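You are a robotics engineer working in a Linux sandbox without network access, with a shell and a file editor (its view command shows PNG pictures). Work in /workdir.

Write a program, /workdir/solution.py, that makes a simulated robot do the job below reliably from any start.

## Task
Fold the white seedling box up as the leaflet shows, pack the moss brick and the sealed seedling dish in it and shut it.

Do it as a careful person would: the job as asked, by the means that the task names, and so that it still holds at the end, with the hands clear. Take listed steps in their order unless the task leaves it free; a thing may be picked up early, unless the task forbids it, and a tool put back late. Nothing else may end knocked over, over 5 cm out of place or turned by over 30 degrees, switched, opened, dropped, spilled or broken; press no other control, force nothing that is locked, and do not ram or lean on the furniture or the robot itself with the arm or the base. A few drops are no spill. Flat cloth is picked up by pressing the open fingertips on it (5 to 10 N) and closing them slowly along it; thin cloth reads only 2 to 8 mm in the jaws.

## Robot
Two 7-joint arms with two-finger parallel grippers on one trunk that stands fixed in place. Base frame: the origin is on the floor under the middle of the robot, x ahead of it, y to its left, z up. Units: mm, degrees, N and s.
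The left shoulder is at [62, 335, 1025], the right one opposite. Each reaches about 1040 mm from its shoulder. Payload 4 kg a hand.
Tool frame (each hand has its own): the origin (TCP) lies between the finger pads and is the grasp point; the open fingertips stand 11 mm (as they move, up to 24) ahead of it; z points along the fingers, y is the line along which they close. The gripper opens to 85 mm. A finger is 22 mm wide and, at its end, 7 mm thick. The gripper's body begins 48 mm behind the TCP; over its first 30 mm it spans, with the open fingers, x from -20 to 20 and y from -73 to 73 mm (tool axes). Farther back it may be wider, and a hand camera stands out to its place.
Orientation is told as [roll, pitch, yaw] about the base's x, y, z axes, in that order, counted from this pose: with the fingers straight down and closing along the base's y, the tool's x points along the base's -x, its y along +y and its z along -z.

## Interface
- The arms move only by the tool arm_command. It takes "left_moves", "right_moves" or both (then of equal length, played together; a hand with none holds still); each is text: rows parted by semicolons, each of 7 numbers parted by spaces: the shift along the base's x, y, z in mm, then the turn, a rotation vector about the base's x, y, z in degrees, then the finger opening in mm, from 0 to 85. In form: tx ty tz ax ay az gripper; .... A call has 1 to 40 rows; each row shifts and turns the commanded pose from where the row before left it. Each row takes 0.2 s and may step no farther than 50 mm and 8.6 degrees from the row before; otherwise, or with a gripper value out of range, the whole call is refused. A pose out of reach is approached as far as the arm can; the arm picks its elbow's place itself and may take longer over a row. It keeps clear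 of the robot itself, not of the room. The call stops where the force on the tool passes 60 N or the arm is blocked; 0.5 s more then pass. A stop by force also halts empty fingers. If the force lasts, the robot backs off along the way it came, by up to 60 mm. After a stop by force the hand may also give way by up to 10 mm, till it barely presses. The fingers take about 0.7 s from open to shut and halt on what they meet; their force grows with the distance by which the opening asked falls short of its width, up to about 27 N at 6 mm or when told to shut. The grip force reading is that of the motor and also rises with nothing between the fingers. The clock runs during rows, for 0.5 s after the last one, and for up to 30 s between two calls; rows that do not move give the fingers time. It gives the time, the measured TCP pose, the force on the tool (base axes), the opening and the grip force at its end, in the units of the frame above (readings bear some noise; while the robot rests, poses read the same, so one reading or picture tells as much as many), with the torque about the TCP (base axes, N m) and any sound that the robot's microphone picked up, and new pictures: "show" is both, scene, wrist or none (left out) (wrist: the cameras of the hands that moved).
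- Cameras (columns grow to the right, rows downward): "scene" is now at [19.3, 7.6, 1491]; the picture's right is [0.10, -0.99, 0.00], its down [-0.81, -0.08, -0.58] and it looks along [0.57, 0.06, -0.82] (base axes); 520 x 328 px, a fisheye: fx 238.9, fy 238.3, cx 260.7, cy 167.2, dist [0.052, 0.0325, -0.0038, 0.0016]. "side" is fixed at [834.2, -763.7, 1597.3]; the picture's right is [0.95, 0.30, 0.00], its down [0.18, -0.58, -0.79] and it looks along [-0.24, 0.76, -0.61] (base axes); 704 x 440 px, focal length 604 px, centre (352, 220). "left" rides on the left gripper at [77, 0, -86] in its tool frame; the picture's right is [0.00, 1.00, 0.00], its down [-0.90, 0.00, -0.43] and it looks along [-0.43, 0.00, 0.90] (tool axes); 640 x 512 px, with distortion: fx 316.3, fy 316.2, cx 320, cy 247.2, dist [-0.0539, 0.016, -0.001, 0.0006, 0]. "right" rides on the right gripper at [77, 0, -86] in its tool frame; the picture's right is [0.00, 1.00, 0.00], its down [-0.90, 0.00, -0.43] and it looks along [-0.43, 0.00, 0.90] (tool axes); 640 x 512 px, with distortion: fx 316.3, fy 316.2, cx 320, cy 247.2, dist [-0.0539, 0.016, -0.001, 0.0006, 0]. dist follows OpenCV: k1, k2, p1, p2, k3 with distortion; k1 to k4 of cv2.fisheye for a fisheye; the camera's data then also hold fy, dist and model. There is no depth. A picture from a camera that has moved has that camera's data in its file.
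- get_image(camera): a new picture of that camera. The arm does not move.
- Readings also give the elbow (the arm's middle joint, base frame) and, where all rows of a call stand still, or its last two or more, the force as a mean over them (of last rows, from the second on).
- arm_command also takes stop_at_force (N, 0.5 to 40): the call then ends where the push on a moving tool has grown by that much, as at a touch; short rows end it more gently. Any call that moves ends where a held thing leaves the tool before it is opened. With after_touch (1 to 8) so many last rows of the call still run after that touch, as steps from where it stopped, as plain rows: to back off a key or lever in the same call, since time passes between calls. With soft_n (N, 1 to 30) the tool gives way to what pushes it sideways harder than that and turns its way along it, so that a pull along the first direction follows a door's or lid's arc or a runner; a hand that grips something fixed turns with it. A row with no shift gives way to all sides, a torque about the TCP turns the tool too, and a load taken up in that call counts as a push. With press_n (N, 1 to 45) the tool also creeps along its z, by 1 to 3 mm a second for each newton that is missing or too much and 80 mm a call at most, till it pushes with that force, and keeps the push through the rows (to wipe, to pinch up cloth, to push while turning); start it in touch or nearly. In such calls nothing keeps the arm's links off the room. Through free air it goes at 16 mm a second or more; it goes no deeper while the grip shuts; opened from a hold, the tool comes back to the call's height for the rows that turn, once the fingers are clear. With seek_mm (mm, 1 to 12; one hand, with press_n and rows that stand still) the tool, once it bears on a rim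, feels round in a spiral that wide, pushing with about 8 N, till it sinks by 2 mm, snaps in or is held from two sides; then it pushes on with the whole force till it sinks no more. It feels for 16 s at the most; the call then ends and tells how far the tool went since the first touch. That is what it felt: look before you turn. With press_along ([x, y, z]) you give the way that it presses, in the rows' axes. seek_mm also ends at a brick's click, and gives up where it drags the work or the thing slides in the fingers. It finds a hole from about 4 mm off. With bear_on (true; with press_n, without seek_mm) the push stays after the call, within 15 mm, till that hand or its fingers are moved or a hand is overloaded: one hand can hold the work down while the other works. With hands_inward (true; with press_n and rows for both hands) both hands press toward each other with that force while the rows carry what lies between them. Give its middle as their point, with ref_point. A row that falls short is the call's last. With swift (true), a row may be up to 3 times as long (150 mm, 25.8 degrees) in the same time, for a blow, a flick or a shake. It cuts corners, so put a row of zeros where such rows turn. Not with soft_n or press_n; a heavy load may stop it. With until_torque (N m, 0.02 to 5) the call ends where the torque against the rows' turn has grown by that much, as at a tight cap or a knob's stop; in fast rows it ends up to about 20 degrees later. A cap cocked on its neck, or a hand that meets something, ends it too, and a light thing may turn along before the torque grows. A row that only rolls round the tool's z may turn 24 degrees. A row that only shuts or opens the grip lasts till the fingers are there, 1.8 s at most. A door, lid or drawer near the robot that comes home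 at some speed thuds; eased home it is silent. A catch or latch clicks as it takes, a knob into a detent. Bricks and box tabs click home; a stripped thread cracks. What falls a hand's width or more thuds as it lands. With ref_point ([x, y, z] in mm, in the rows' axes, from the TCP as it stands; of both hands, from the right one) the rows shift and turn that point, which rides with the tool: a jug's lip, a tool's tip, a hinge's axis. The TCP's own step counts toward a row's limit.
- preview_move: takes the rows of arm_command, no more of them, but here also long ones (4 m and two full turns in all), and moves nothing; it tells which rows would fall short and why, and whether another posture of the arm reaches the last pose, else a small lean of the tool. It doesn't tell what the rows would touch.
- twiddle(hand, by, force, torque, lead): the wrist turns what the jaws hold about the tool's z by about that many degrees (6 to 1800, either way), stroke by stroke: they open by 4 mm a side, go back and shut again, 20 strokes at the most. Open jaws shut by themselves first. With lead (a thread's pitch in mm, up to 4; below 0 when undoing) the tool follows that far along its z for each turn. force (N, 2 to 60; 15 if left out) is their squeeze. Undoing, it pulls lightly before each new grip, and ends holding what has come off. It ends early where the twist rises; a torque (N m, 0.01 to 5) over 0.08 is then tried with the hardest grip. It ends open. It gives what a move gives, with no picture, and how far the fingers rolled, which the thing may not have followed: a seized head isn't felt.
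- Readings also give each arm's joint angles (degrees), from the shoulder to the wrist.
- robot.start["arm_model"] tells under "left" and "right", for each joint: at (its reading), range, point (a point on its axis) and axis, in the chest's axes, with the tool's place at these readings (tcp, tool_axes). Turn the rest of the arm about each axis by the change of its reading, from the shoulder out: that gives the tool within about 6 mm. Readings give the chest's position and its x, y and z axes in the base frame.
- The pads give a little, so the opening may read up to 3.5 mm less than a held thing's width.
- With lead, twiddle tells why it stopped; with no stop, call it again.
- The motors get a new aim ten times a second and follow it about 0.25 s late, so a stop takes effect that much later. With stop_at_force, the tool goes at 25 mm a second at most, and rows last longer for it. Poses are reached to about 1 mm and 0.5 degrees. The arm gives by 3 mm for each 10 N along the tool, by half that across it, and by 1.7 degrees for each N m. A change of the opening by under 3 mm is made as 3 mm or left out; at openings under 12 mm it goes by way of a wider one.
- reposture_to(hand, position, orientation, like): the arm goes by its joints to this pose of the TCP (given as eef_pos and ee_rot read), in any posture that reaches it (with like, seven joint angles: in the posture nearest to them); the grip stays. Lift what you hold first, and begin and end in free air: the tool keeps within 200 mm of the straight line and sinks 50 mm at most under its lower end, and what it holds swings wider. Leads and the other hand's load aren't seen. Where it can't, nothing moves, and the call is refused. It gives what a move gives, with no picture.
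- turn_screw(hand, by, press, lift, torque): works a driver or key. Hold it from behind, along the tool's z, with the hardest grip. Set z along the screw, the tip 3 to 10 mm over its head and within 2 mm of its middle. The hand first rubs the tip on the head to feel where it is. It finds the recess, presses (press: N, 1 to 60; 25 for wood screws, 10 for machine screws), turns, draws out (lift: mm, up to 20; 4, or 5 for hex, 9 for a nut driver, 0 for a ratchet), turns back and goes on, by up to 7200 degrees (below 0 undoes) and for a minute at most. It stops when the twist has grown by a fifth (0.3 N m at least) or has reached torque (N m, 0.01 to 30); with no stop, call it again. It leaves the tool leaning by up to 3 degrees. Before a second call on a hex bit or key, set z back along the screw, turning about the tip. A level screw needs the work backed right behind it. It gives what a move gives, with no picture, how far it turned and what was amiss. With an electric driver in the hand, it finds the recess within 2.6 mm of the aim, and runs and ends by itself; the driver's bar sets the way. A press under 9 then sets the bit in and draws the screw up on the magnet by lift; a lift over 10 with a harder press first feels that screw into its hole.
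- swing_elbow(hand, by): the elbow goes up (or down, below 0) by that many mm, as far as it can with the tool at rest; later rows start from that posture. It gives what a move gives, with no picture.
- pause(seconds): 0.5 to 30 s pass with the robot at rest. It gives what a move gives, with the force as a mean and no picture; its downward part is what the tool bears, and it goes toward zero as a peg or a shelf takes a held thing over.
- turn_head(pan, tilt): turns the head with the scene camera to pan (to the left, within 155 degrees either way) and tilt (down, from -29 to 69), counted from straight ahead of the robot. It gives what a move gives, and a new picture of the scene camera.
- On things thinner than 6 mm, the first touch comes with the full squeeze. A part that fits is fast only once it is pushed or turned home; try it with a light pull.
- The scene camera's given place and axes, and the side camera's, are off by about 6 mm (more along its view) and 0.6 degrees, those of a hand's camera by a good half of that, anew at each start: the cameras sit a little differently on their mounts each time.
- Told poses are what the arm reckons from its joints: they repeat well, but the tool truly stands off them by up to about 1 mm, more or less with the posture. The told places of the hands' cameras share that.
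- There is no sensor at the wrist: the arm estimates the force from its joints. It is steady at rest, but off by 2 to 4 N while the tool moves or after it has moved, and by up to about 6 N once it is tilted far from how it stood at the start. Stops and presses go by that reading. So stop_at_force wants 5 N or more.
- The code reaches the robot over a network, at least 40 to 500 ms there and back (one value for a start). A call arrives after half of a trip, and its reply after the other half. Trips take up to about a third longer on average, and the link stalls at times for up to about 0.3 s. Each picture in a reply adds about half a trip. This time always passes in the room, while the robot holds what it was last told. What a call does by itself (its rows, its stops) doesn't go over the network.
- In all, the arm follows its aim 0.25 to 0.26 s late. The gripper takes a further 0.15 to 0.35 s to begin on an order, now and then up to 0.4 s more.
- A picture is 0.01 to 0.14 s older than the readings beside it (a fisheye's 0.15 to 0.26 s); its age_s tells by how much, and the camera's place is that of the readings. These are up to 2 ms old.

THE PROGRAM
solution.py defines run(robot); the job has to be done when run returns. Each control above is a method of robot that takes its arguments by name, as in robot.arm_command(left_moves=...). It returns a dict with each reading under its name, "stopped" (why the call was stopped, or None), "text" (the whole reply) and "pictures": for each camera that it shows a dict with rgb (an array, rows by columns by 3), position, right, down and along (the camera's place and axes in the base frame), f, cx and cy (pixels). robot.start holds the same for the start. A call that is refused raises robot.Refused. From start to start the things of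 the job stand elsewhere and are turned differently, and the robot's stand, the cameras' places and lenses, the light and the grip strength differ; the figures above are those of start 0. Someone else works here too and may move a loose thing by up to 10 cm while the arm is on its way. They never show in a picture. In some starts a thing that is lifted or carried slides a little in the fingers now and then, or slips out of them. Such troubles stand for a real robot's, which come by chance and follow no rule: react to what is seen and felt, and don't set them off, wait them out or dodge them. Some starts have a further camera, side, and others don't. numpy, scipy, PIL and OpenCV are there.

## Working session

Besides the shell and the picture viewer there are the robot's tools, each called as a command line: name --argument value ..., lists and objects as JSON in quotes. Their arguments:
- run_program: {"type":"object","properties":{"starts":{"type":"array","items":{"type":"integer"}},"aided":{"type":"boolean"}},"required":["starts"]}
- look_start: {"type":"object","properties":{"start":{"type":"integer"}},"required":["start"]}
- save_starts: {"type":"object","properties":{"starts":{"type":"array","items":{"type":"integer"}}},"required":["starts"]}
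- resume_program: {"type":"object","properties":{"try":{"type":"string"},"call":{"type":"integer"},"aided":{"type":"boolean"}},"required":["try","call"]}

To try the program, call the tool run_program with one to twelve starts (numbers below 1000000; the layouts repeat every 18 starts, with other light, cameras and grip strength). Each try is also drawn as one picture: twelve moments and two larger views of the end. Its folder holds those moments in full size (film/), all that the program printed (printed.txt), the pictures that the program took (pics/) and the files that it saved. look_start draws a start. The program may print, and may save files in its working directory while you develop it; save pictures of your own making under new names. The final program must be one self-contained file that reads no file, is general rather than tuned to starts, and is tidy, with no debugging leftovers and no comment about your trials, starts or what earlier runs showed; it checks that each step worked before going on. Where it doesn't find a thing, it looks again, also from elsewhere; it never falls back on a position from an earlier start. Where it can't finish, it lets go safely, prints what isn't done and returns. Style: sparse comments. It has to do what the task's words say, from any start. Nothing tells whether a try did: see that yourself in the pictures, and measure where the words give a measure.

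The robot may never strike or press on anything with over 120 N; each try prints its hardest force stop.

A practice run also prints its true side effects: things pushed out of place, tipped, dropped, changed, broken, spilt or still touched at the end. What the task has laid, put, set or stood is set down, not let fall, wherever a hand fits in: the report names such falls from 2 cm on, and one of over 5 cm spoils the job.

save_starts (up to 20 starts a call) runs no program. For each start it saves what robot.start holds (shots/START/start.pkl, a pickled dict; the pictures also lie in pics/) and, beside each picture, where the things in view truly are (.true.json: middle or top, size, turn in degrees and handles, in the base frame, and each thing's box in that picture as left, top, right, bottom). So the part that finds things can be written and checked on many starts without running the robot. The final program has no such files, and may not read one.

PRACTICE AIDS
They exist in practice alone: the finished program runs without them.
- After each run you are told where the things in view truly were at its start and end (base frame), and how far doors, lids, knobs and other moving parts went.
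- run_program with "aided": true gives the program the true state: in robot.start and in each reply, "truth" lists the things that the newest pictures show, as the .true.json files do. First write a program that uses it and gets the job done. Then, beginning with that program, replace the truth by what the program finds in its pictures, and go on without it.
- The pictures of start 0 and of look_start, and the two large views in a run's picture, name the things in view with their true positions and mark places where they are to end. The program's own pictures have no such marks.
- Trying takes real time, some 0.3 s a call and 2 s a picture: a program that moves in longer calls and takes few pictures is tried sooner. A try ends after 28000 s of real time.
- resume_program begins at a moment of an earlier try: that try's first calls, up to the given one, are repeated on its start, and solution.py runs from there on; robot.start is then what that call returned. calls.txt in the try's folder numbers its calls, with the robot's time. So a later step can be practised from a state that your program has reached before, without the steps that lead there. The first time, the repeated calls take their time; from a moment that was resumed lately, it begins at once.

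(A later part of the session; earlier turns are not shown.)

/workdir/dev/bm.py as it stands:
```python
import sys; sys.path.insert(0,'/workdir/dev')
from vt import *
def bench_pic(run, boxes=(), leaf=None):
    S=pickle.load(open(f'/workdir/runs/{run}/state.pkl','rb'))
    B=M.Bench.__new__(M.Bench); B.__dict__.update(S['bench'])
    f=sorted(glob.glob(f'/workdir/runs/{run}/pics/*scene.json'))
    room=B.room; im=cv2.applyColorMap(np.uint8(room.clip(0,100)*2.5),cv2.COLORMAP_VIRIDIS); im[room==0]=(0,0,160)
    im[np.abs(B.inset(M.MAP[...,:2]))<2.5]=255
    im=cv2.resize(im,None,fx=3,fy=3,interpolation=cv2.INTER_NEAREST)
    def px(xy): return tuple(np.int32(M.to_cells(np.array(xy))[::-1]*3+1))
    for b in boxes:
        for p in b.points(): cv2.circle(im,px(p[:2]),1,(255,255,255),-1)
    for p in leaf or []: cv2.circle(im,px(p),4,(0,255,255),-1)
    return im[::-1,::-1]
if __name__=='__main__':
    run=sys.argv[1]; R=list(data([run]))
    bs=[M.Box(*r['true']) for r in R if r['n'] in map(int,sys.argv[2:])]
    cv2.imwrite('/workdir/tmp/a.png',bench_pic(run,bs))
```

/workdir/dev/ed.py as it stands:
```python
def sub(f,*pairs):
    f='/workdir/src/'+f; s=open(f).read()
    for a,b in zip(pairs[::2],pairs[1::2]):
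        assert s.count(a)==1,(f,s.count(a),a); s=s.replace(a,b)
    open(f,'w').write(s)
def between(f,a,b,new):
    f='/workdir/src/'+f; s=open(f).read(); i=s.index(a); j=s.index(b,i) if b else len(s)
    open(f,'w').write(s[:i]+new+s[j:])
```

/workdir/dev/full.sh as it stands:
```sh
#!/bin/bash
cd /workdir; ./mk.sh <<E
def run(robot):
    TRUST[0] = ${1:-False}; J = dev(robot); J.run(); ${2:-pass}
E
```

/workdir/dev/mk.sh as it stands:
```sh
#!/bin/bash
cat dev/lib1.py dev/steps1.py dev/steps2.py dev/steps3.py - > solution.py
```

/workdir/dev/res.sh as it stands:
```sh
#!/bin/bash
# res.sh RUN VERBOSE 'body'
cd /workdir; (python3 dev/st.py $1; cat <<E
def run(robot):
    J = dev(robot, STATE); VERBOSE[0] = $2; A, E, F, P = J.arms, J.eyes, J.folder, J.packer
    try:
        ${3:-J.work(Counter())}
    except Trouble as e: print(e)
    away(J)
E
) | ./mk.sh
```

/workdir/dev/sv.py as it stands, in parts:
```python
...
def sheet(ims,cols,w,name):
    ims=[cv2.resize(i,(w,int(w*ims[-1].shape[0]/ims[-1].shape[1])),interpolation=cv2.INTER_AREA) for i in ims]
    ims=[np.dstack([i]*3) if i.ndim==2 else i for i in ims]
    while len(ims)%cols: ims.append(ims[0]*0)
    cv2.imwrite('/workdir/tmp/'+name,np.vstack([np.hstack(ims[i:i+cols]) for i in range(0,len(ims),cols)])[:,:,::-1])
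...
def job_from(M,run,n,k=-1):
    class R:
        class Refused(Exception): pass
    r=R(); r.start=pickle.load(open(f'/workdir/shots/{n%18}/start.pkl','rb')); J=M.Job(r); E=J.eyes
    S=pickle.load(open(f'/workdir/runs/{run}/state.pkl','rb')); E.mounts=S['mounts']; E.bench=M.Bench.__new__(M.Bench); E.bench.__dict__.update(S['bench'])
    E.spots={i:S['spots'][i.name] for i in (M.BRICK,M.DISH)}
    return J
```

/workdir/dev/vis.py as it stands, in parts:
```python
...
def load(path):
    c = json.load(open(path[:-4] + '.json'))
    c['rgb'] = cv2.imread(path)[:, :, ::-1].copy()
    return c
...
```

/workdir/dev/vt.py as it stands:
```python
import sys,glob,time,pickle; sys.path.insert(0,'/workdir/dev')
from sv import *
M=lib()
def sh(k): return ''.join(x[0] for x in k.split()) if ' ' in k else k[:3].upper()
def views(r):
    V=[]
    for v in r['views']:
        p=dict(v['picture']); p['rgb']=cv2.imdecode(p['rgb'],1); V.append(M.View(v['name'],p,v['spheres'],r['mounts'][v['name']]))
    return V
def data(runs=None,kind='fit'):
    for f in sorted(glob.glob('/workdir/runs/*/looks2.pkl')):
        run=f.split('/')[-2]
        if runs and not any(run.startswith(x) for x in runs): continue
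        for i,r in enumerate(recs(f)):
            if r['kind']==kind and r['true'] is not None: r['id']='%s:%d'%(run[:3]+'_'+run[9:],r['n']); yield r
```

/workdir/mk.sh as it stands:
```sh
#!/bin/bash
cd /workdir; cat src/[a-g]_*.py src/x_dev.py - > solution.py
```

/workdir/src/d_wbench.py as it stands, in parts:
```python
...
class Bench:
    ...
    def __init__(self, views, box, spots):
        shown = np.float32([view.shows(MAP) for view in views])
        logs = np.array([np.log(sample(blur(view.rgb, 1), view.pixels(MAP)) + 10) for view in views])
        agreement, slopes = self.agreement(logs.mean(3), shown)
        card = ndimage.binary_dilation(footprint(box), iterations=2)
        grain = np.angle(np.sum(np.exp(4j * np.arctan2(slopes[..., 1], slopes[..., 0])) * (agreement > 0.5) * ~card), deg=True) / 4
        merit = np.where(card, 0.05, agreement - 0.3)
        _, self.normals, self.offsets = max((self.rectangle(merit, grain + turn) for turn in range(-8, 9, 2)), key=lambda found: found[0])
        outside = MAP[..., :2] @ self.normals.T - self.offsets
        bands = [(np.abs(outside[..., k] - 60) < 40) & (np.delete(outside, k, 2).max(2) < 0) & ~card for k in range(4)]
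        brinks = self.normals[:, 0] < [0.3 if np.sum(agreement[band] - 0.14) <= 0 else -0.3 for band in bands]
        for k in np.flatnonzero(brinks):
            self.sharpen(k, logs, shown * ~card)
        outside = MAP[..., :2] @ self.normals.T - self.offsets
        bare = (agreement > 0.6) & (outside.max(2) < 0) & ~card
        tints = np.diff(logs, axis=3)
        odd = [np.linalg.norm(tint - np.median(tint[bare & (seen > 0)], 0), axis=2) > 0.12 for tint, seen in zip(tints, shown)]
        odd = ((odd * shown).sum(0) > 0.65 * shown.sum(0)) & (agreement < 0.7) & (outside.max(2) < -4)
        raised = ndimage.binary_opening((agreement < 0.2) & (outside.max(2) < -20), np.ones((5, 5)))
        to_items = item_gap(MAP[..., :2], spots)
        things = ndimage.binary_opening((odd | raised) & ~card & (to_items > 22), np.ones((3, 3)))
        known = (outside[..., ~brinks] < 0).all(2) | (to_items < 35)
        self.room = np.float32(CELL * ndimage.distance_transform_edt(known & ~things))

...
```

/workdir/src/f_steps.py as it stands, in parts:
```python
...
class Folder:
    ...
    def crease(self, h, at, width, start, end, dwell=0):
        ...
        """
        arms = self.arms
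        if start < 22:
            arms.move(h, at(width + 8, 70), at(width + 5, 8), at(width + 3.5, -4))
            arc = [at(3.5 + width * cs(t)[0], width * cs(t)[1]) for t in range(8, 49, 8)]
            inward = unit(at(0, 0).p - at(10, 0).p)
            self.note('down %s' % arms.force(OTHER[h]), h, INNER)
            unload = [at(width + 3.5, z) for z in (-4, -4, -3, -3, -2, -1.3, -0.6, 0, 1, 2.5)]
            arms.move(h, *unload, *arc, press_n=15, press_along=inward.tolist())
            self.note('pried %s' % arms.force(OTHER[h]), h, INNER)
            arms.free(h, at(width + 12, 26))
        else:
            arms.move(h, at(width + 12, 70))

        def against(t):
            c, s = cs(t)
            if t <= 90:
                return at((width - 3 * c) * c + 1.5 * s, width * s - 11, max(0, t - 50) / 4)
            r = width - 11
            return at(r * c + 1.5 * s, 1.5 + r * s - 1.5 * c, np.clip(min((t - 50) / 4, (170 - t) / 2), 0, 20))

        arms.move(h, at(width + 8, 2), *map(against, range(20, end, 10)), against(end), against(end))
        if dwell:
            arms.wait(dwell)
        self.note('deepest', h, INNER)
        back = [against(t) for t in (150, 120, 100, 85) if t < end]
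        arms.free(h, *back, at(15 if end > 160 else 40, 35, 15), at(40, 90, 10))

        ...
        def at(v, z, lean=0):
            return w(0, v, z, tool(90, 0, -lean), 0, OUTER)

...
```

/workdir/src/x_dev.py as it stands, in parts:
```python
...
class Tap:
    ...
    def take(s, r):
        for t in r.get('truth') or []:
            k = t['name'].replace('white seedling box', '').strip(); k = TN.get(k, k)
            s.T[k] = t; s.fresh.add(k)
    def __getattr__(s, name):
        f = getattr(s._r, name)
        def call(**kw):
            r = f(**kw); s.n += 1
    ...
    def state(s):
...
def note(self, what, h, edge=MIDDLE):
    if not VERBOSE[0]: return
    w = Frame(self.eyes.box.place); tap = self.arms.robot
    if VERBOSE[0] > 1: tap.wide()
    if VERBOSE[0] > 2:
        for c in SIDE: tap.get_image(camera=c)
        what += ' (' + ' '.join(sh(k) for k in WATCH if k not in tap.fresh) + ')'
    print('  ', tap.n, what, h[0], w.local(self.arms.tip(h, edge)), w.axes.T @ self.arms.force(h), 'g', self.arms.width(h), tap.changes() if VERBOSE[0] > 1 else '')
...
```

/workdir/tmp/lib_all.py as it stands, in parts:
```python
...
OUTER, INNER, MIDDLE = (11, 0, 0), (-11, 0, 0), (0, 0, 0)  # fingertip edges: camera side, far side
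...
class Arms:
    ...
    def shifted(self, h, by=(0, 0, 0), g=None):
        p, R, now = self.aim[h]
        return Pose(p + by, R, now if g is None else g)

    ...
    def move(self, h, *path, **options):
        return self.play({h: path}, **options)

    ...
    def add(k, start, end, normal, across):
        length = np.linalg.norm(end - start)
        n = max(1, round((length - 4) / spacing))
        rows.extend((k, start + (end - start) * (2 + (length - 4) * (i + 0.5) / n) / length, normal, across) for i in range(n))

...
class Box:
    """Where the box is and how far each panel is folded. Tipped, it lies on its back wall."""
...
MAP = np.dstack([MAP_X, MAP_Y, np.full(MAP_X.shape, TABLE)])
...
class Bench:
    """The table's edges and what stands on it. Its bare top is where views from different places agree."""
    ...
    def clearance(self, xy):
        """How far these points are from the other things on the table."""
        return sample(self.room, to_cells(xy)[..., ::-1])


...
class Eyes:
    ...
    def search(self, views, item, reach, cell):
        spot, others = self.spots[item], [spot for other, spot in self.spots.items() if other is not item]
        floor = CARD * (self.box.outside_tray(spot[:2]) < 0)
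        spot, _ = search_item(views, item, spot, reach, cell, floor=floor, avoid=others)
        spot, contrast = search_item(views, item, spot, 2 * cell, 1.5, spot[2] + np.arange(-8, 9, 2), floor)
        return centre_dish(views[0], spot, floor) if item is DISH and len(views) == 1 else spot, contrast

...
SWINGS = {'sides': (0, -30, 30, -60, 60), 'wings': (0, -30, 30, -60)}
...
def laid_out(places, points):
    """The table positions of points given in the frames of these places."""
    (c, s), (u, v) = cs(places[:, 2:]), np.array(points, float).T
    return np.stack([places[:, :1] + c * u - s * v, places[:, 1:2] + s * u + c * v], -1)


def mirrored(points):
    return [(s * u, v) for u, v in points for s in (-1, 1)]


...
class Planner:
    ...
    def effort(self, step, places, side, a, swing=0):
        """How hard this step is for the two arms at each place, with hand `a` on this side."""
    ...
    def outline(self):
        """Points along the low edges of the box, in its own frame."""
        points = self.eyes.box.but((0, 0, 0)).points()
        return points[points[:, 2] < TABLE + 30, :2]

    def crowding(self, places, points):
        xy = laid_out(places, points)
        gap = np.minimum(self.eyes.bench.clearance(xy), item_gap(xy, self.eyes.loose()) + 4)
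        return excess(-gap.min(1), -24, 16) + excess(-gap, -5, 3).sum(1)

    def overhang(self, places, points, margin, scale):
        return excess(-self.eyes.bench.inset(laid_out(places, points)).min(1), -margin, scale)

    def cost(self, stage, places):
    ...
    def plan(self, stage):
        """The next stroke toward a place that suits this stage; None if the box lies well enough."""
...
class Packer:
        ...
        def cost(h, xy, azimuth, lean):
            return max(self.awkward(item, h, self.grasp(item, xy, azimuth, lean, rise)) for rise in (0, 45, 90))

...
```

View /workdir/tmp/a.png

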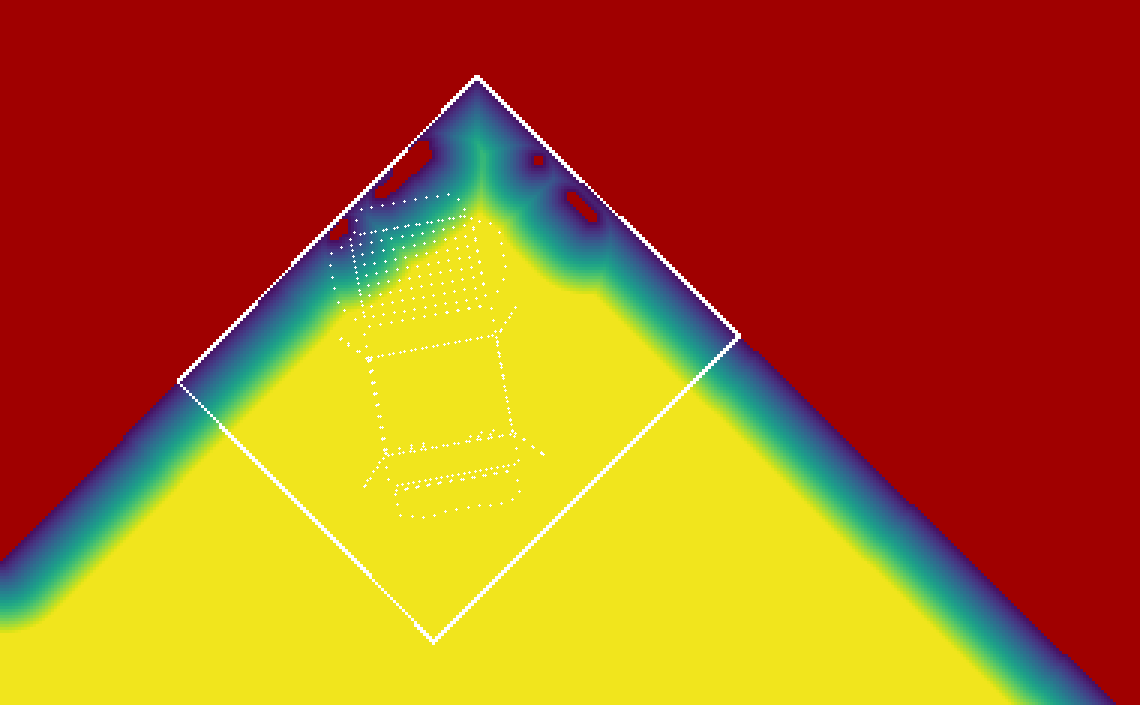

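```bash
cd /workdir; cat > tmp/t.py <<'E'
import sys; sys.path.insert(0,'/workdir/dev')
from vt import *
J=job_from(M,'152_start39',39); R=list(data(['152_start39'])); E=J.eyes; P=J.planner
E.box=M.Box(*[r for r in R if r['n']==34][0]['got'])
def parts(stage,pl):
    pl=np.array([pl],float)
    o=dict(props=P.overhang(pl,M.mirrored(stage.props),22,18),rests=np.minimum(P.overhang(pl,M.mirrored(stage.rests),15,50),.5),sweep=P.crowding(pl,M.mirrored(stage.sweep)),outl=P.crowding(pl,P.outline()),gap=E.bench.clearance(M.laid_out(pl,P.outline())).min(1))
    for step in stage.steps:
        ef=np.min([[P.effort(step,pl,a,a,sw) for a in M.SIDE] for sw in M.SWINGS.get(step,[0])],0); o[step]=ef.max(0) if step in M.SWINGS else ef.min(0)
    return pl[0],{k:round(float(v[0]),2) for k,v in o.items()}
grid=np.mgrid[280:620:10,-340:340:10,-140:-30:5].reshape(3,-1).T.astype(float)
c=P.cost(M.TRAY,grid)
for k in np.argsort(c)[:40:5]: print(round(c[k],2),parts(M.TRAY,grid[k]))
print(parts(M.TRAY,(510,170,-80)))
print(P.plan(M.TRAY)[2][-1])
E
python3 tmp/t.py
```

```text
1.81 (array([510., 170., -80.]), {'props': 0.0, 'rests': 0.0, 'sweep': 0.0, 'outl': 0.67, 'gap': 10.9, 'sides': 0.19, 'front': 0.44, 'roll': 0.52})
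2.27 (array([ 490.,  250., -140.]), {'props': 0.0, 'rests': 0.01, 'sweep': 0.0, 'outl': 0.0, 'gap': 88.06, 'sides': 0.63, 'front': 1.33, 'roll': 0.3})
2.39 (array([510., 180., -85.]), {'props': 0.0, 'rests': 0.0, 'sweep': 0.0, 'outl': 1.02, 'gap': 7.88, 'sides': 0.45, 'front': 0.54, 'roll': 0.39})
2.48 (array([490., 180., -85.]), {'props': 0.0, 'rests': 0.0, 'sweep': 0.0, 'outl': 0.0, 'gap': 23.05, 'sides': 0.63, 'front': 1.39, 'roll': 0.45})
2.55 (array([ 480.,  260., -140.]), {'props': 0.0, 'rests': 0.13, 'sweep': 0.0, 'outl': 0.0, 'gap': 88.06, 'sides': 0.63, 'front': 1.41, 'roll': 0.38})
2.77 (array([490., 150., -80.]), {'props': 0.0, 'rests': 0.0, 'sweep': 0.0, 'outl': 0.49, 'gap': 33.54, 'sides': 0.73, 'front': 1.22, 'roll': 0.32})
2.85 (array([490., 100., -45.]), {'props': 0.0, 'rests': 0.03, 'sweep': 0.72, 'outl': 0.0, 'gap': 43.95, 'sides': 1.1, 'front': 0.06, 'roll': 0.94})
2.94 (array([490., 190., -85.]), {'props': 0.0, 'rests': 0.0, 'sweep': 0.0, 'outl': 0.4, 'gap': 13.88, 'sides': 0.65, 'front': 1.4, 'roll': 0.49})
(array([510., 170., -80.]), {'props': 0.0, 'rests': 0.0, 'sweep': 0.0, 'outl': 0.67, 'gap': 10.9, 'sides': 0.19, 'front': 0.44, 'roll': 0.52})
[490. 110. -45.]
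```

```bash
cd /workdir; python3 - <<'E'
import json,glob
for n in (3,11,17,4):
  for f in glob.glob(f'shots/{n}/pics/*.true.json'):
    d=json.load(open(f)); L=d if isinstance(d,list) else [v for v in d.values() if isinstance(v,list)][0]
    x=[t for t in L if isinstance(t,dict) and 'leaf' in t['name']]
    if x: print(n,x[0]); break
E
ls runs/152_start39/pics | head -12
```

```text
11 {'name': 'box leaflet', 'centre': [771.0, 498.0, 873.0], 'size': [420.0, 193.0, 265.0], 'yaw': -45.0, 'tilt': 0, 'foot_top_z': [740.0, 1005.0], 'box': [351, 0, 619, 242]}
000_left.json
000_left.png
000_right.json
000_right.png
000_scene.json
000_scene.png
000_side.json
000_side.png
006_scene.json
006_scene.png
009_right.json
009_right.png
```

```bash
cd /workdir; cat > dev/things.py <<'E'
import sys; sys.path.insert(0,'/workdir/dev')
from vt import *
import json,re,os
def things(n):
    T={}
    for f in glob.glob(f'/workdir/shots/{n%18}/pics/*.true.json'):
        d=json.load(open(f)); L=d if isinstance(d,list) else [v for v in d.values() if isinstance(v,list)][0]
        for t in L:
            if isinstance(t,dict) and not re.search('seedling box|moss|seedling dish',t['name']) and 'size' in t and 'centre' in t: T[t['name']+str(t['centre'][0])]=t
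    return list(T.values())
def rim(t):
    a,b=np.array(t['size'][:2])/2; s=np.linspace(-1,1,21)
    pts=np.r_[np.c_[a*s,b+0*s],np.c_[a*s,-b+0*s],np.c_[a+0*s,b*s],np.c_[-a+0*s,b*s]]
    return M.laid_out(np.array([[*t['centre'][:2],t['yaw']]]),pts)[0]
def bench(run):
    S=pickle.load(open(f'/workdir/runs/{run}/state.pkl','rb')); B=M.Bench.__new__(M.Bench); B.__dict__.update(S['bench']); B.room=np.float32(B.room); return B
if __name__=='__main__':
    seen={}
    for f in sorted(glob.glob('/workdir/runs/*/state.pkl')):
        run=f.split('/')[-2]; seen[int(run.split('start')[1])]=run
    for n,run in sorted(seen.items(),key=lambda x:x[0]%18):
        try: B=bench(run)
        except Exception as e: continue
        print(n%18,run,{t['name'].split()[-1]:int(B.clearance(rim(t)).max()) for t in things(n) if B.clearance(rim(t)).max()>0})
E
python3 dev/things.py; python3 - <<'E'
import sys; sys.path.insert(0,'/workdir/dev')
from things import *
print([(t['name'],t['size']) for t in things(11)])
E
```

```text
1 098_start19 {'plug': 14}
1 145_start37 {'plug': 14}
2 099_start20 {'plug': 19, 'dome': 70}
2 146_start38 {'plug': 13, 'dome': 59}
3 128_start21 {}
3 152_start39 {'plug': 9}
4 151_start22 {'plug': 10}
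4 152_start40 {'plug': 13}
6 150_start42 {'plug': 15, 'dome': 16}
11 099_start29 {'leaflet': 22}
11 152_start47 {'leaflet': 22}
13 091_start13 {'plug': 20}
15 113_start33 {'dome': 14, 'plug': 14}
16 135_start34 {'dome': 45, 'plug': 13}
17 152_start53 {}
[('box leaflet', [420.0, 193.0, 265.0])]
```

```bash
cd /workdir; cat > tmp/t.py <<'E'
import sys; sys.path.insert(0,'/workdir/dev')
from things import *
from bm import bench_pic
ims=[]
for run in ('146_start38','135_start34','150_start42','152_start47'):
    n=int(run.split('start')[1]); T=things(n)
    base={'135_start34':'129_start34','150_start42':'146_start42'}.get(run,run)
    R=list(data([base])); bs=[M.Box(*r['true']) for r in R if r['ranges']][1::4]
    ims.append(bench_pic(run,bs,[p for t in T for p in rim(t)[::2]])[:,:,::-1].copy())
    print([(t['name'],t['size']) for t in T])
sheet(ims,2,800,'a.png')
E
python3 tmp/t.py
```

```text
[('red vent plug', [28.0, 28.0, 20.0]), ('clear dome', [192.0, 122.0, 100.0]), ('orange float', [14.0, 14.0, 66.0]), ('black gauge tube', [22.0, 22.0, 44.0])]
[('clear dome', [192.0, 122.0, 100.0]), ('red vent plug', [28.0, 28.0, 20.0]), ('black gauge tube', [22.0, 22.0, 44.0])]
[('red vent plug', [28.0, 28.0, 20.0]), ('clear dome', [192.0, 122.0, 100.0])]
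[('box leaflet', [420.0, 193.0, 265.0])]
```

View /workdir/tmp/a.png

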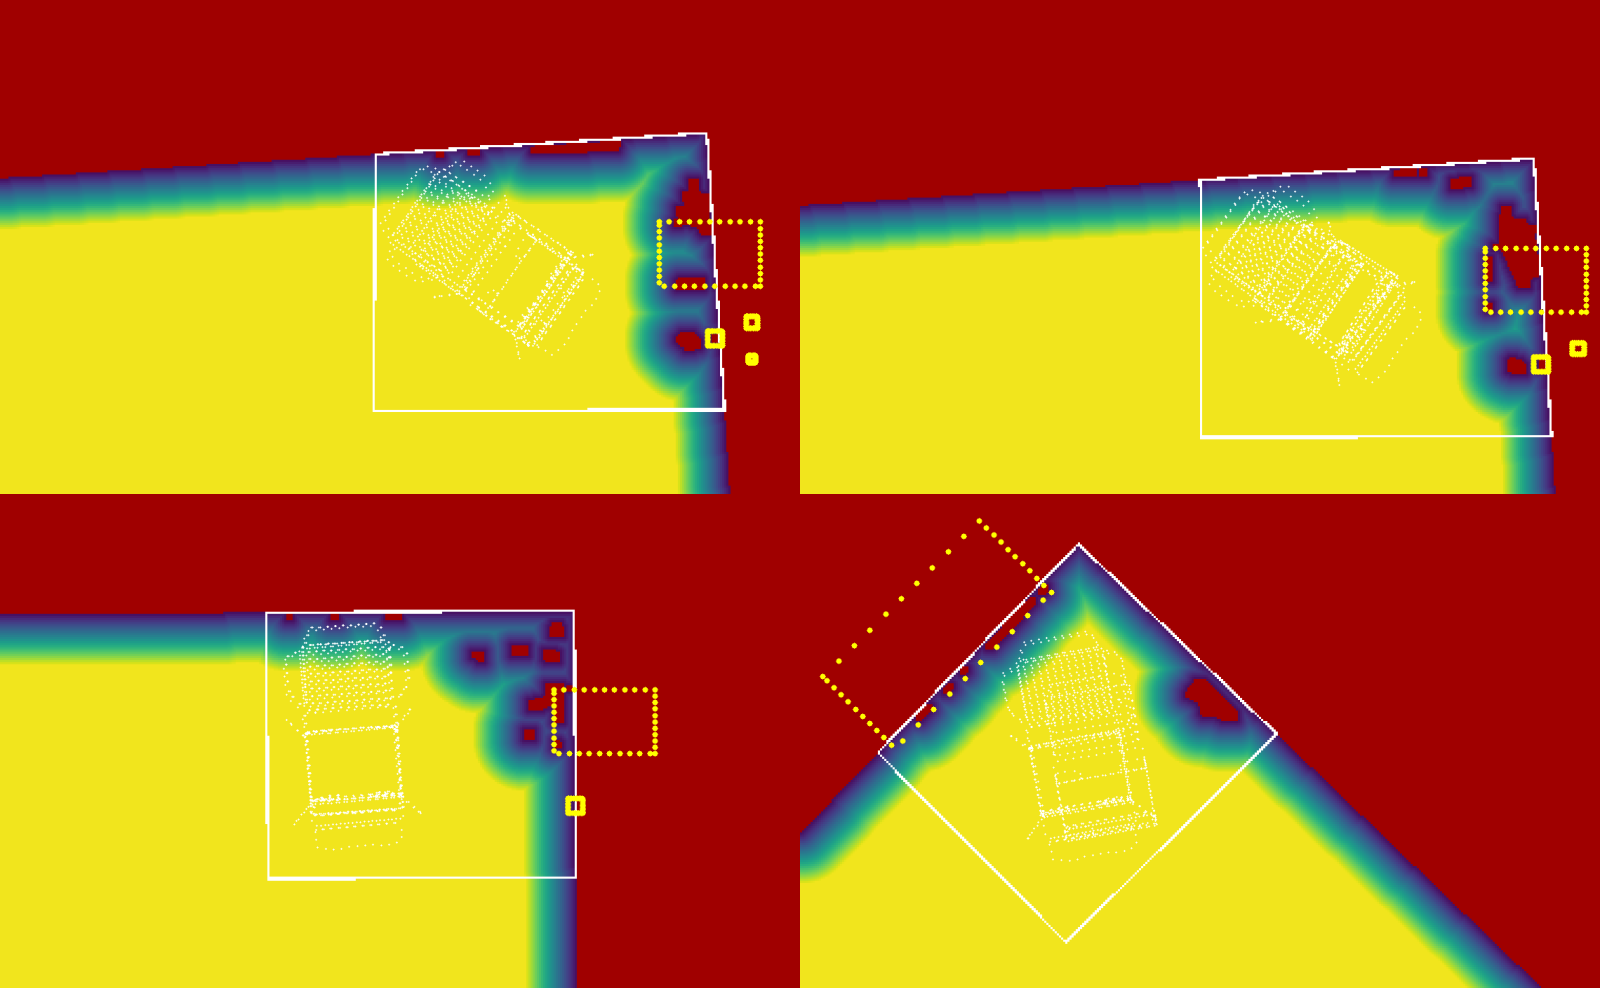

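```bash
cd /workdir; cat > tmp/t.py <<'E'
import sys; sys.path.insert(0,'/workdir/dev')
from things import *
grid=np.mgrid[280:620:10,-340:340:10,-140:-30:5].reshape(3,-1).T.astype(float)
for run in ('141_start37','146_start38','152_start39','152_start40','146_start42','152_start47','129_start34','152_start53'):
    n=int(run.split('start')[1]); J=job_from(M,run,n); E=J.eyes; P=J.planner; B=E.bench
    R=[r for r in data([run]) if r['ranges']]
    out=M.MAP[...,:2]@B.normals.T-B.offsets
    solid=[np.median(B.room[(np.abs(out[...,k]-20)<8)&(np.delete(out,k,2).max(2)<0)])<5 if ((np.abs(out[...,k]-20)<8)&(np.delete(out,k,2).max(2)<0)).any() else False for k in range(4)]
    room0=B.room.copy(); line=run
    for shrink in (0,20):
        B.room=np.float32(np.minimum(room0,np.maximum(0,(-out[...,solid]).min(2)-shrink))) if shrink else room0
        for stage,k in ((M.TRAY,0),(M.LID_FOLDS,5)):
            E.box=M.Box(*R[min(k,len(R)-1)]['true'])
            c=P.cost(stage,grid); i=c.argmin(); line+=' | %.2f %s'%(c[i],grid[i].astype(int))
    print(line,flush=True)
E
python3 tmp/t.py
```

```text
141_start37 | 0.50 [530 100 -85] | 0.18 [430  90 -75] | 0.50 [530 100 -85] | 0.18 [430  90 -75]
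146_start38 | 0.75 [ 510 -210  -35] | 0.32 [ 470 -270  -35] | 1.01 [ 500 -210  -35] | 0.32 [ 470 -270  -35]
152_start39 | 1.81 [510 170 -80] | 0.19 [430  90 -75] | 2.27 [ 490  250 -140] | 0.19 [430  90 -75]
152_start40 | 0.87 [ 570   70 -140] | 0.58 [420  30 -75] | 0.87 [ 570   70 -140] | 0.58 [420  30 -75]
146_start42 | 0.79 [520  90 -85] | 0.26 [430  80 -75] | 1.21 [510 100 -85] | 0.26 [430  80 -75]
152_start47 | 2.27 [500 220 -80] | 0.87 [410 120 -65] | 2.27 [500 220 -80] | 0.87 [410 120 -65]
129_start34 | 1.58 [ 480 -260  -35] | 0.34 [ 460 -290  -35] | 2.26 [ 460 -270  -35] | 0.40 [ 430 -340  -35]
152_start53 | 0.50 [530 100 -85] | 0.18 [430  90 -75] | 0.50 [530 100 -85] | 0.18 [430  90 -75]
```

```bash
cd /workdir; python3 - <<'E'
import sys; sys.path.insert(0,'dev')
from ed import *
sub('d_wbench.py', "known = (outside[..., ~brinks] < 0).all(2) | (to_items < 35)", "known = (outside[..., ~brinks] < -18).all(2) | (to_items < 35)  # the foot of a thing passes for table")
sub('f_steps.py', "at(15 if end > 160 else 40, 35, 15), at(40, 90, 10))", "at(15, 35, 15) if end > 160 else at(40, 35), at(40, 90))")
sub('x_dev.py', "            s.T[k] = t; s.fresh.add(k)", """            s.T[k] = t; s.fresh.add(k)
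            if 'centre' in t and not re.search('seedling box|moss|seedling dish|plug', t['name']):
                was = s.__dict__.setdefault('others', {}).setdefault(k, t['centre'])
                if np.abs(np.array(was) - t['centre']).max() > 2: print('  MOVED', s.n, k, np.array(t['centre']) - was); s.others[k] = t['centre']""")
E
dev/res.sh 152_start40 2 "F.fold_wing('right')"
```

```text
(no output)
```

resume_program --try "runs/152_start40" --call 180 --aided true

```text
start 40: the program ran to its end; ended at 488 s after 21 calls; force stops 0; side effects: none; picture: runs/153_start40/film.png
truly, at the start (base frame, mm): white seedling box middle [535.0, -4.0, 741.0], turned -8.0 degrees; moss brick middle [497.0, -197.0, 748.0], turned -144.0 degrees; white seedling box inside top [536.0, -2.0, 743.0], turned -8.0 degrees; sealed seedling dish middle [643.0, -217.0, 748.0], turned 85.0 degrees; white seedling box left back ear middle [441.0, 97.0, 741.0], turned to 0.0 degrees (shut 90.0, open 0.0); white seedling box left side middle [429.0, 11.0, 741.0], turned to 0.0 degrees (shut 90.0, open 0.0); white seedling box back wall middle [547.0, 83.0, 741.0], turned to -0.0 degrees (shut 90.0, open 0.0); white seedling box left lid wing middle [463.0, 180.0, 741.0], turned to 0.0 degrees (shut 90.0, open 0.0); white seedling box left front ear middle [417.0, -77.0, 741.0], turned to -0.0 degrees (shut 90.0, open 0.0); white seedling box lid middle [559.0, 164.0, 741.0], turned to -0.0 degrees (shut 90.0, open 0.0); white seedling box front wall middle [523.0, -90.0, 741.0], turned to -0.0 degrees (shut 90.0, open 0.0); white seedling box wall top middle [520.0, -114.0, 741.0], turned to -0.0 degrees (shut 90.0, open 0.0); white seedling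 box right back ear middle [653.0, 67.0, 741.0], turned to 0.0 degrees (shut 90.0, open 0.0); white seedling box right side middle [641.0, -18.0, 741.0], turned to 0.0 degrees (shut 90.0, open 0.0); white seedling box inner wall middle [517.0, -137.0, 741.0], turned to 0.0 degrees (shut 90.0, open 0.0); white seedling box lid flap middle [569.0, 241.0, 741.0], turned to 0.0 degrees (shut 90.0, open 0.0)
truly, at the end (base frame, mm): white seedling box middle [432.0, 33.0, 779.0], turned -75.0 degrees; moss brick middle [497.0, -197.0, 748.0], turned -144.0 degrees; white seedling box inside top [434.0, 33.0, 779.0], turned -75.0 degrees; sealed seedling dish middle [643.0, -217.0, 748.0], turned 85.0 degrees; white seedling box lid middle [584.0, 74.0, 742.0], turned to -0.0 degrees (shut 90.0, open 0.0); white seedling box left lid wing middle [562.0, 168.0, 742.0], turned to 0.5 degrees (shut 90.0, open 0.0); white seedling box right lid wing middle [612.0, -20.0, 742.0], turned to 3.1 degrees (shut 90.0, open 0.0); white seedling box lid flap middle [659.0, 94.0, 742.0], turned to 0.2 degrees (shut 90.0, open 0.0); white seedling box left back ear middle [478.0, 110.0, 759.0], turned to 86.9 degrees (shut 90.0, open 0.0); white seedling box back wall middle [505.0, 52.0, 741.0], turned to 34.3 degrees (shut 90.0, open 0.0); white seedling box right back ear middle [510.0, -11.0, 759.0], turned to 87.1 degrees (shut 90.0, open 0.0); white seedling box left side middle [421.0, 119.0, 796.0], turned to 91.5 degrees (shut 90.0, open 0.0); white seedling box right side middle [466.0, -47.0, 796.0], turned to 91.6 degrees (shut 90.0, open 0.0); white seedling box wall top middle [404.0, 25.0, 849.0], turned to 91.8 degrees (shut 90.0, open 0.0); white seedling box inner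 wall middle [396.0, 23.0, 830.0], turned to 87.2 degrees (shut 90.0, open 0.0); white seedling box front wall middle [390.0, 21.0, 834.0], turned to 89.3 degrees (shut 90.0, open 0.0)
truly, parts that move: white seedling box left back ear turns from 90 (shut) to 0 (open) degrees: 0 at the start, -75.9 to 114.1 on the way, 86.9 at the end; white seedling box left side turns from 90 (shut) to 0 (open) degrees: 0 at the start, 0 to 159.8 on the way, 91.5 at the end; white seedling box back wall turns from 90 (shut) to 0 (open) degrees: -0 at the start, -0.5 to 49.8 on the way, 34.3 at the end; white seedling box left lid wing turns from 90 (shut) to 0 (open) degrees: 0 at the start, 0 to 0.5 on the way, 0.5 at the end; white seedling box left front ear turns from 90 (shut) to 0 (open) degrees: -0 at the start, -76 to 108.9 on the way, 89.5 at the end; white seedling box lid turns from 90 (shut) to 0 (open) degrees: -0 at the start, -0.1 to 1.2 on the way, -0 at the end; white seedling box front wall turns from 90 (shut) to 0 (open) degrees: -0 at the start, -0 to 90.9 on the way, 89.3 at the end; white seedling box wall top turns from 90 (shut) to 0 (open) degrees: -0 at the start, -0 to 94.3 on the way, 91.8 at the end
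  4 @421,30,-75 BAC 34 FRO 89 INN 87 lbe 87 lfe 90 ls 92 rbe 87 rfe 90 rs 92 TOP 92
   10 down [-10.5   9.8  37.4] r [118.9 179.8  -0.9] [ 3.5 -1.6  5.6] g 0.0 
   12 pried [-10.3   9.6  37.2] r [ 89.9 179.6  25.3] [0.9 0.1 0.3] g 0.0 rw 2
   16 deepest r [ 59.1 180.4   1.8] [1.8 0.4 3.7] g 0.0
```

```bash
cd /workdir; cp src/f_steps.py tmp/f_keep.py; python3 - <<'E'
import sys; sys.path.insert(0,'dev')
from ed import *
sub('f_steps.py', "            arms.move(h, *unload, *arc, press_n=15, press_along=inward.tolist())\n", """            seq = [*unload, *arc]
            for i, j in ((0, 4), (4, 8), (8, 10), (10, 11), (11, 12), (12, 16)):
                base = seq[max(i - 1, 0)].p
                arms.move(h, *[arms.shifted(h, q.p - base) for q in seq[i:j]], press_n=15, press_along=inward.tolist())
                self.note('part', h, INNER)
""")
E
dev/res.sh 152_start40 2 "F.fold_wing('right')"; cp tmp/f_keep.py src/f_steps.py
```

```text
(no output)
```

resume_program --try "runs/152_start40" --call 180 --aided true

```text
start 40: the program ran to its end; ended at 491 s after 32 calls; force stops 0; side effects: none; picture: runs/154_start40/film.png
truly, at the start (base frame, mm): white seedling box middle [535.0, -4.0, 741.0], turned -8.0 degrees; moss brick middle [497.0, -197.0, 748.0], turned -144.0 degrees; white seedling box inside top [536.0, -2.0, 743.0], turned -8.0 degrees; sealed seedling dish middle [643.0, -217.0, 748.0], turned 85.0 degrees; white seedling box left back ear middle [441.0, 97.0, 741.0], turned to 0.0 degrees (shut 90.0, open 0.0); white seedling box left side middle [429.0, 11.0, 741.0], turned to 0.0 degrees (shut 90.0, open 0.0); white seedling box back wall middle [547.0, 83.0, 741.0], turned to -0.0 degrees (shut 90.0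, open 0.0); white seedling box left lid wing middle [463.0, 180.0, 741.0], turned to 0.0 degrees (shut 90.0, open 0.0); white seedling box left front ear middle [417.0, -77.0, 741.0], turned to -0.0 degrees (shut 90.0, open 0.0); white seedling box lid middle [559.0, 164.0, 741.0], turned to -0.0 degrees (shut 90.0, open 0.0); white seedling box front wall middle [523.0, -90.0, 741.0], turned to -0.0 degrees (shut 90.0, open 0.0); white seedling box wall top middle [520.0, -114.0, 741.0], turned to -0.0 degrees (shut 90.0, open 0.0); white seedling box right back ear middle [653.0, 67.0, 741.0], turned to 0.0 degrees (shut 90.0, open 0.0); white seedling box right side middle [641.0, -18.0, 741.0], turned to 0.0 degrees (shut 90.0, open 0.0); white seedling box inner wall middle [517.0, -137.0, 741.0], turned to 0.0 degrees (shut 90.0, open 0.0); white seedling box lid flap middle [569.0, 241.0, 741.0], turned to 0.0 degrees (shut 90.0, open 0.0)
truly, at the end (base frame, mm): white seedling box middle [432.0, 33.0, 779.0], turned -75.0 degrees; moss brick middle [497.0, -197.0, 748.0], turned -144.0 degrees; white seedling box inside top [435.0, 33.0, 779.0], turned -75.0 degrees; sealed seedling dish middle [643.0, -217.0, 748.0], turned 85.0 degrees; white seedling box lid middle [585.0, 73.0, 742.0], turned to -0.0 degrees (shut 90.0, open 0.0); white seedling box left lid wing middle [562.0, 168.0, 742.0], turned to 0.5 degrees (shut 90.0, open 0.0); white seedling box right lid wing middle [612.0, -20.0, 742.0], turned to 3.4 degrees (shut 90.0, open 0.0); white seedling box lid flap middle [660.0, 93.0, 742.0], turned to 0.2 degrees (shut 90.0, open 0.0); white seedling box left back ear middle [479.0, 110.0, 759.0], turned to 86.9 degrees (shut 90.0, open 0.0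); white seedling box back wall middle [506.0, 52.0, 742.0], turned to 34.2 degrees (shut 90.0, open 0.0); white seedling box right back ear middle [511.0, -11.0, 759.0], turned to 87.1 degrees (shut 90.0, open 0.0); white seedling box left side middle [421.0, 119.0, 796.0], turned to 91.5 degrees (shut 90.0, open 0.0); white seedling box right side middle [466.0, -47.0, 796.0], turned to 91.6 degrees (shut 90.0, open 0.0); white seedling box wall top middle [404.0, 25.0, 848.0], turned to 91.8 degrees (shut 90.0, open 0.0); white seedling box inner wall middle [396.0, 23.0, 830.0], turned to 87.2 degrees (shut 90.0, open 0.0); white seedling box front wall middle [390.0, 21.0, 834.0], turned to 89.3 degrees (shut 90.0, open 0.0)
truly, parts that move: white seedling box left back ear turns from 90 (shut) to 0 (open) degrees: 0 at the start, 0 to 86.9 on the way, 86.9 at the end; white seedling box left side turns from 90 (shut) to 0 (open) degrees: 0 at the start, 0 to 91.5 on the way, 91.5 at the end; white seedling box back wall turns from 90 (shut) to 0 (open) degrees: -0 at the start, -0 to 34.4 on the way, 34.2 at the end; white seedling box left lid wing turns from 90 (shut) to 0 (open) degrees: 0 at the start, 0 to 0.5 on the way, 0.5 at the end; white seedling box left front ear turns from 90 (shut) to 0 (open) degrees: -0 at the start, -0 to -0 on the way, -0 at the end; white seedling box lid turns from 90 (shut) to 0 (open) degrees: -0 at the start, -0 to 0.3 on the way, -0 at the end; white seedling box front wall turns from 90 (shut) to 0 (open) degrees: -0 at the start, -0 to 89.3 on the way, 89.3 at the end; white seedling box wall top turns from 90 (shut) to 0 (open) degrees: -0 at the start, -0 to 91.8 on the way, 91.8 at the end
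  4 @421,30,-75 BAC 34 FRO 89 INN 87 lbe 87 ls 92 rbe 87 rs 92 TOP 92
   10 down [-11.4  10.7  36.9] r [118.8 179.7  -0.9] [ 4.  -0.3  4.9] g 0.0 
   12 part r [114.2 180.3  -1. ] [11.3 -0.7  5.2] g 0.0 
   14 part r [114.2 180.3  -1. ] [13.7  1.   1.1] g 0.0 
   16 part r [114.4 180.3   0.4] [14.4  0.9  0.1] g 0.0 rw 2
   18 part r [114.2 180.3   2.4] [13.7  0.8 -0.7] g 0.0 rw 6
   20 part r [113.6 180.4   5.8] [15.   1.2 -1.5] g 0.0 rw 12
   22 part r [ 88.8 179.8  24.9] [1.4 1.1 0.6] g 0.0 rw 2
   23 pried [-10.9  10.4  36.8] r [ 88.8 179.8  24.9] [1.4 1.1 0.6] g 0.0 
   27 deepest r [ 59.8 180.5   1.8] [0.2 2.1 4.3] g 0.0
```

```bash
cd /workdir; dev/full.sh True
```

```text
(no output)
```

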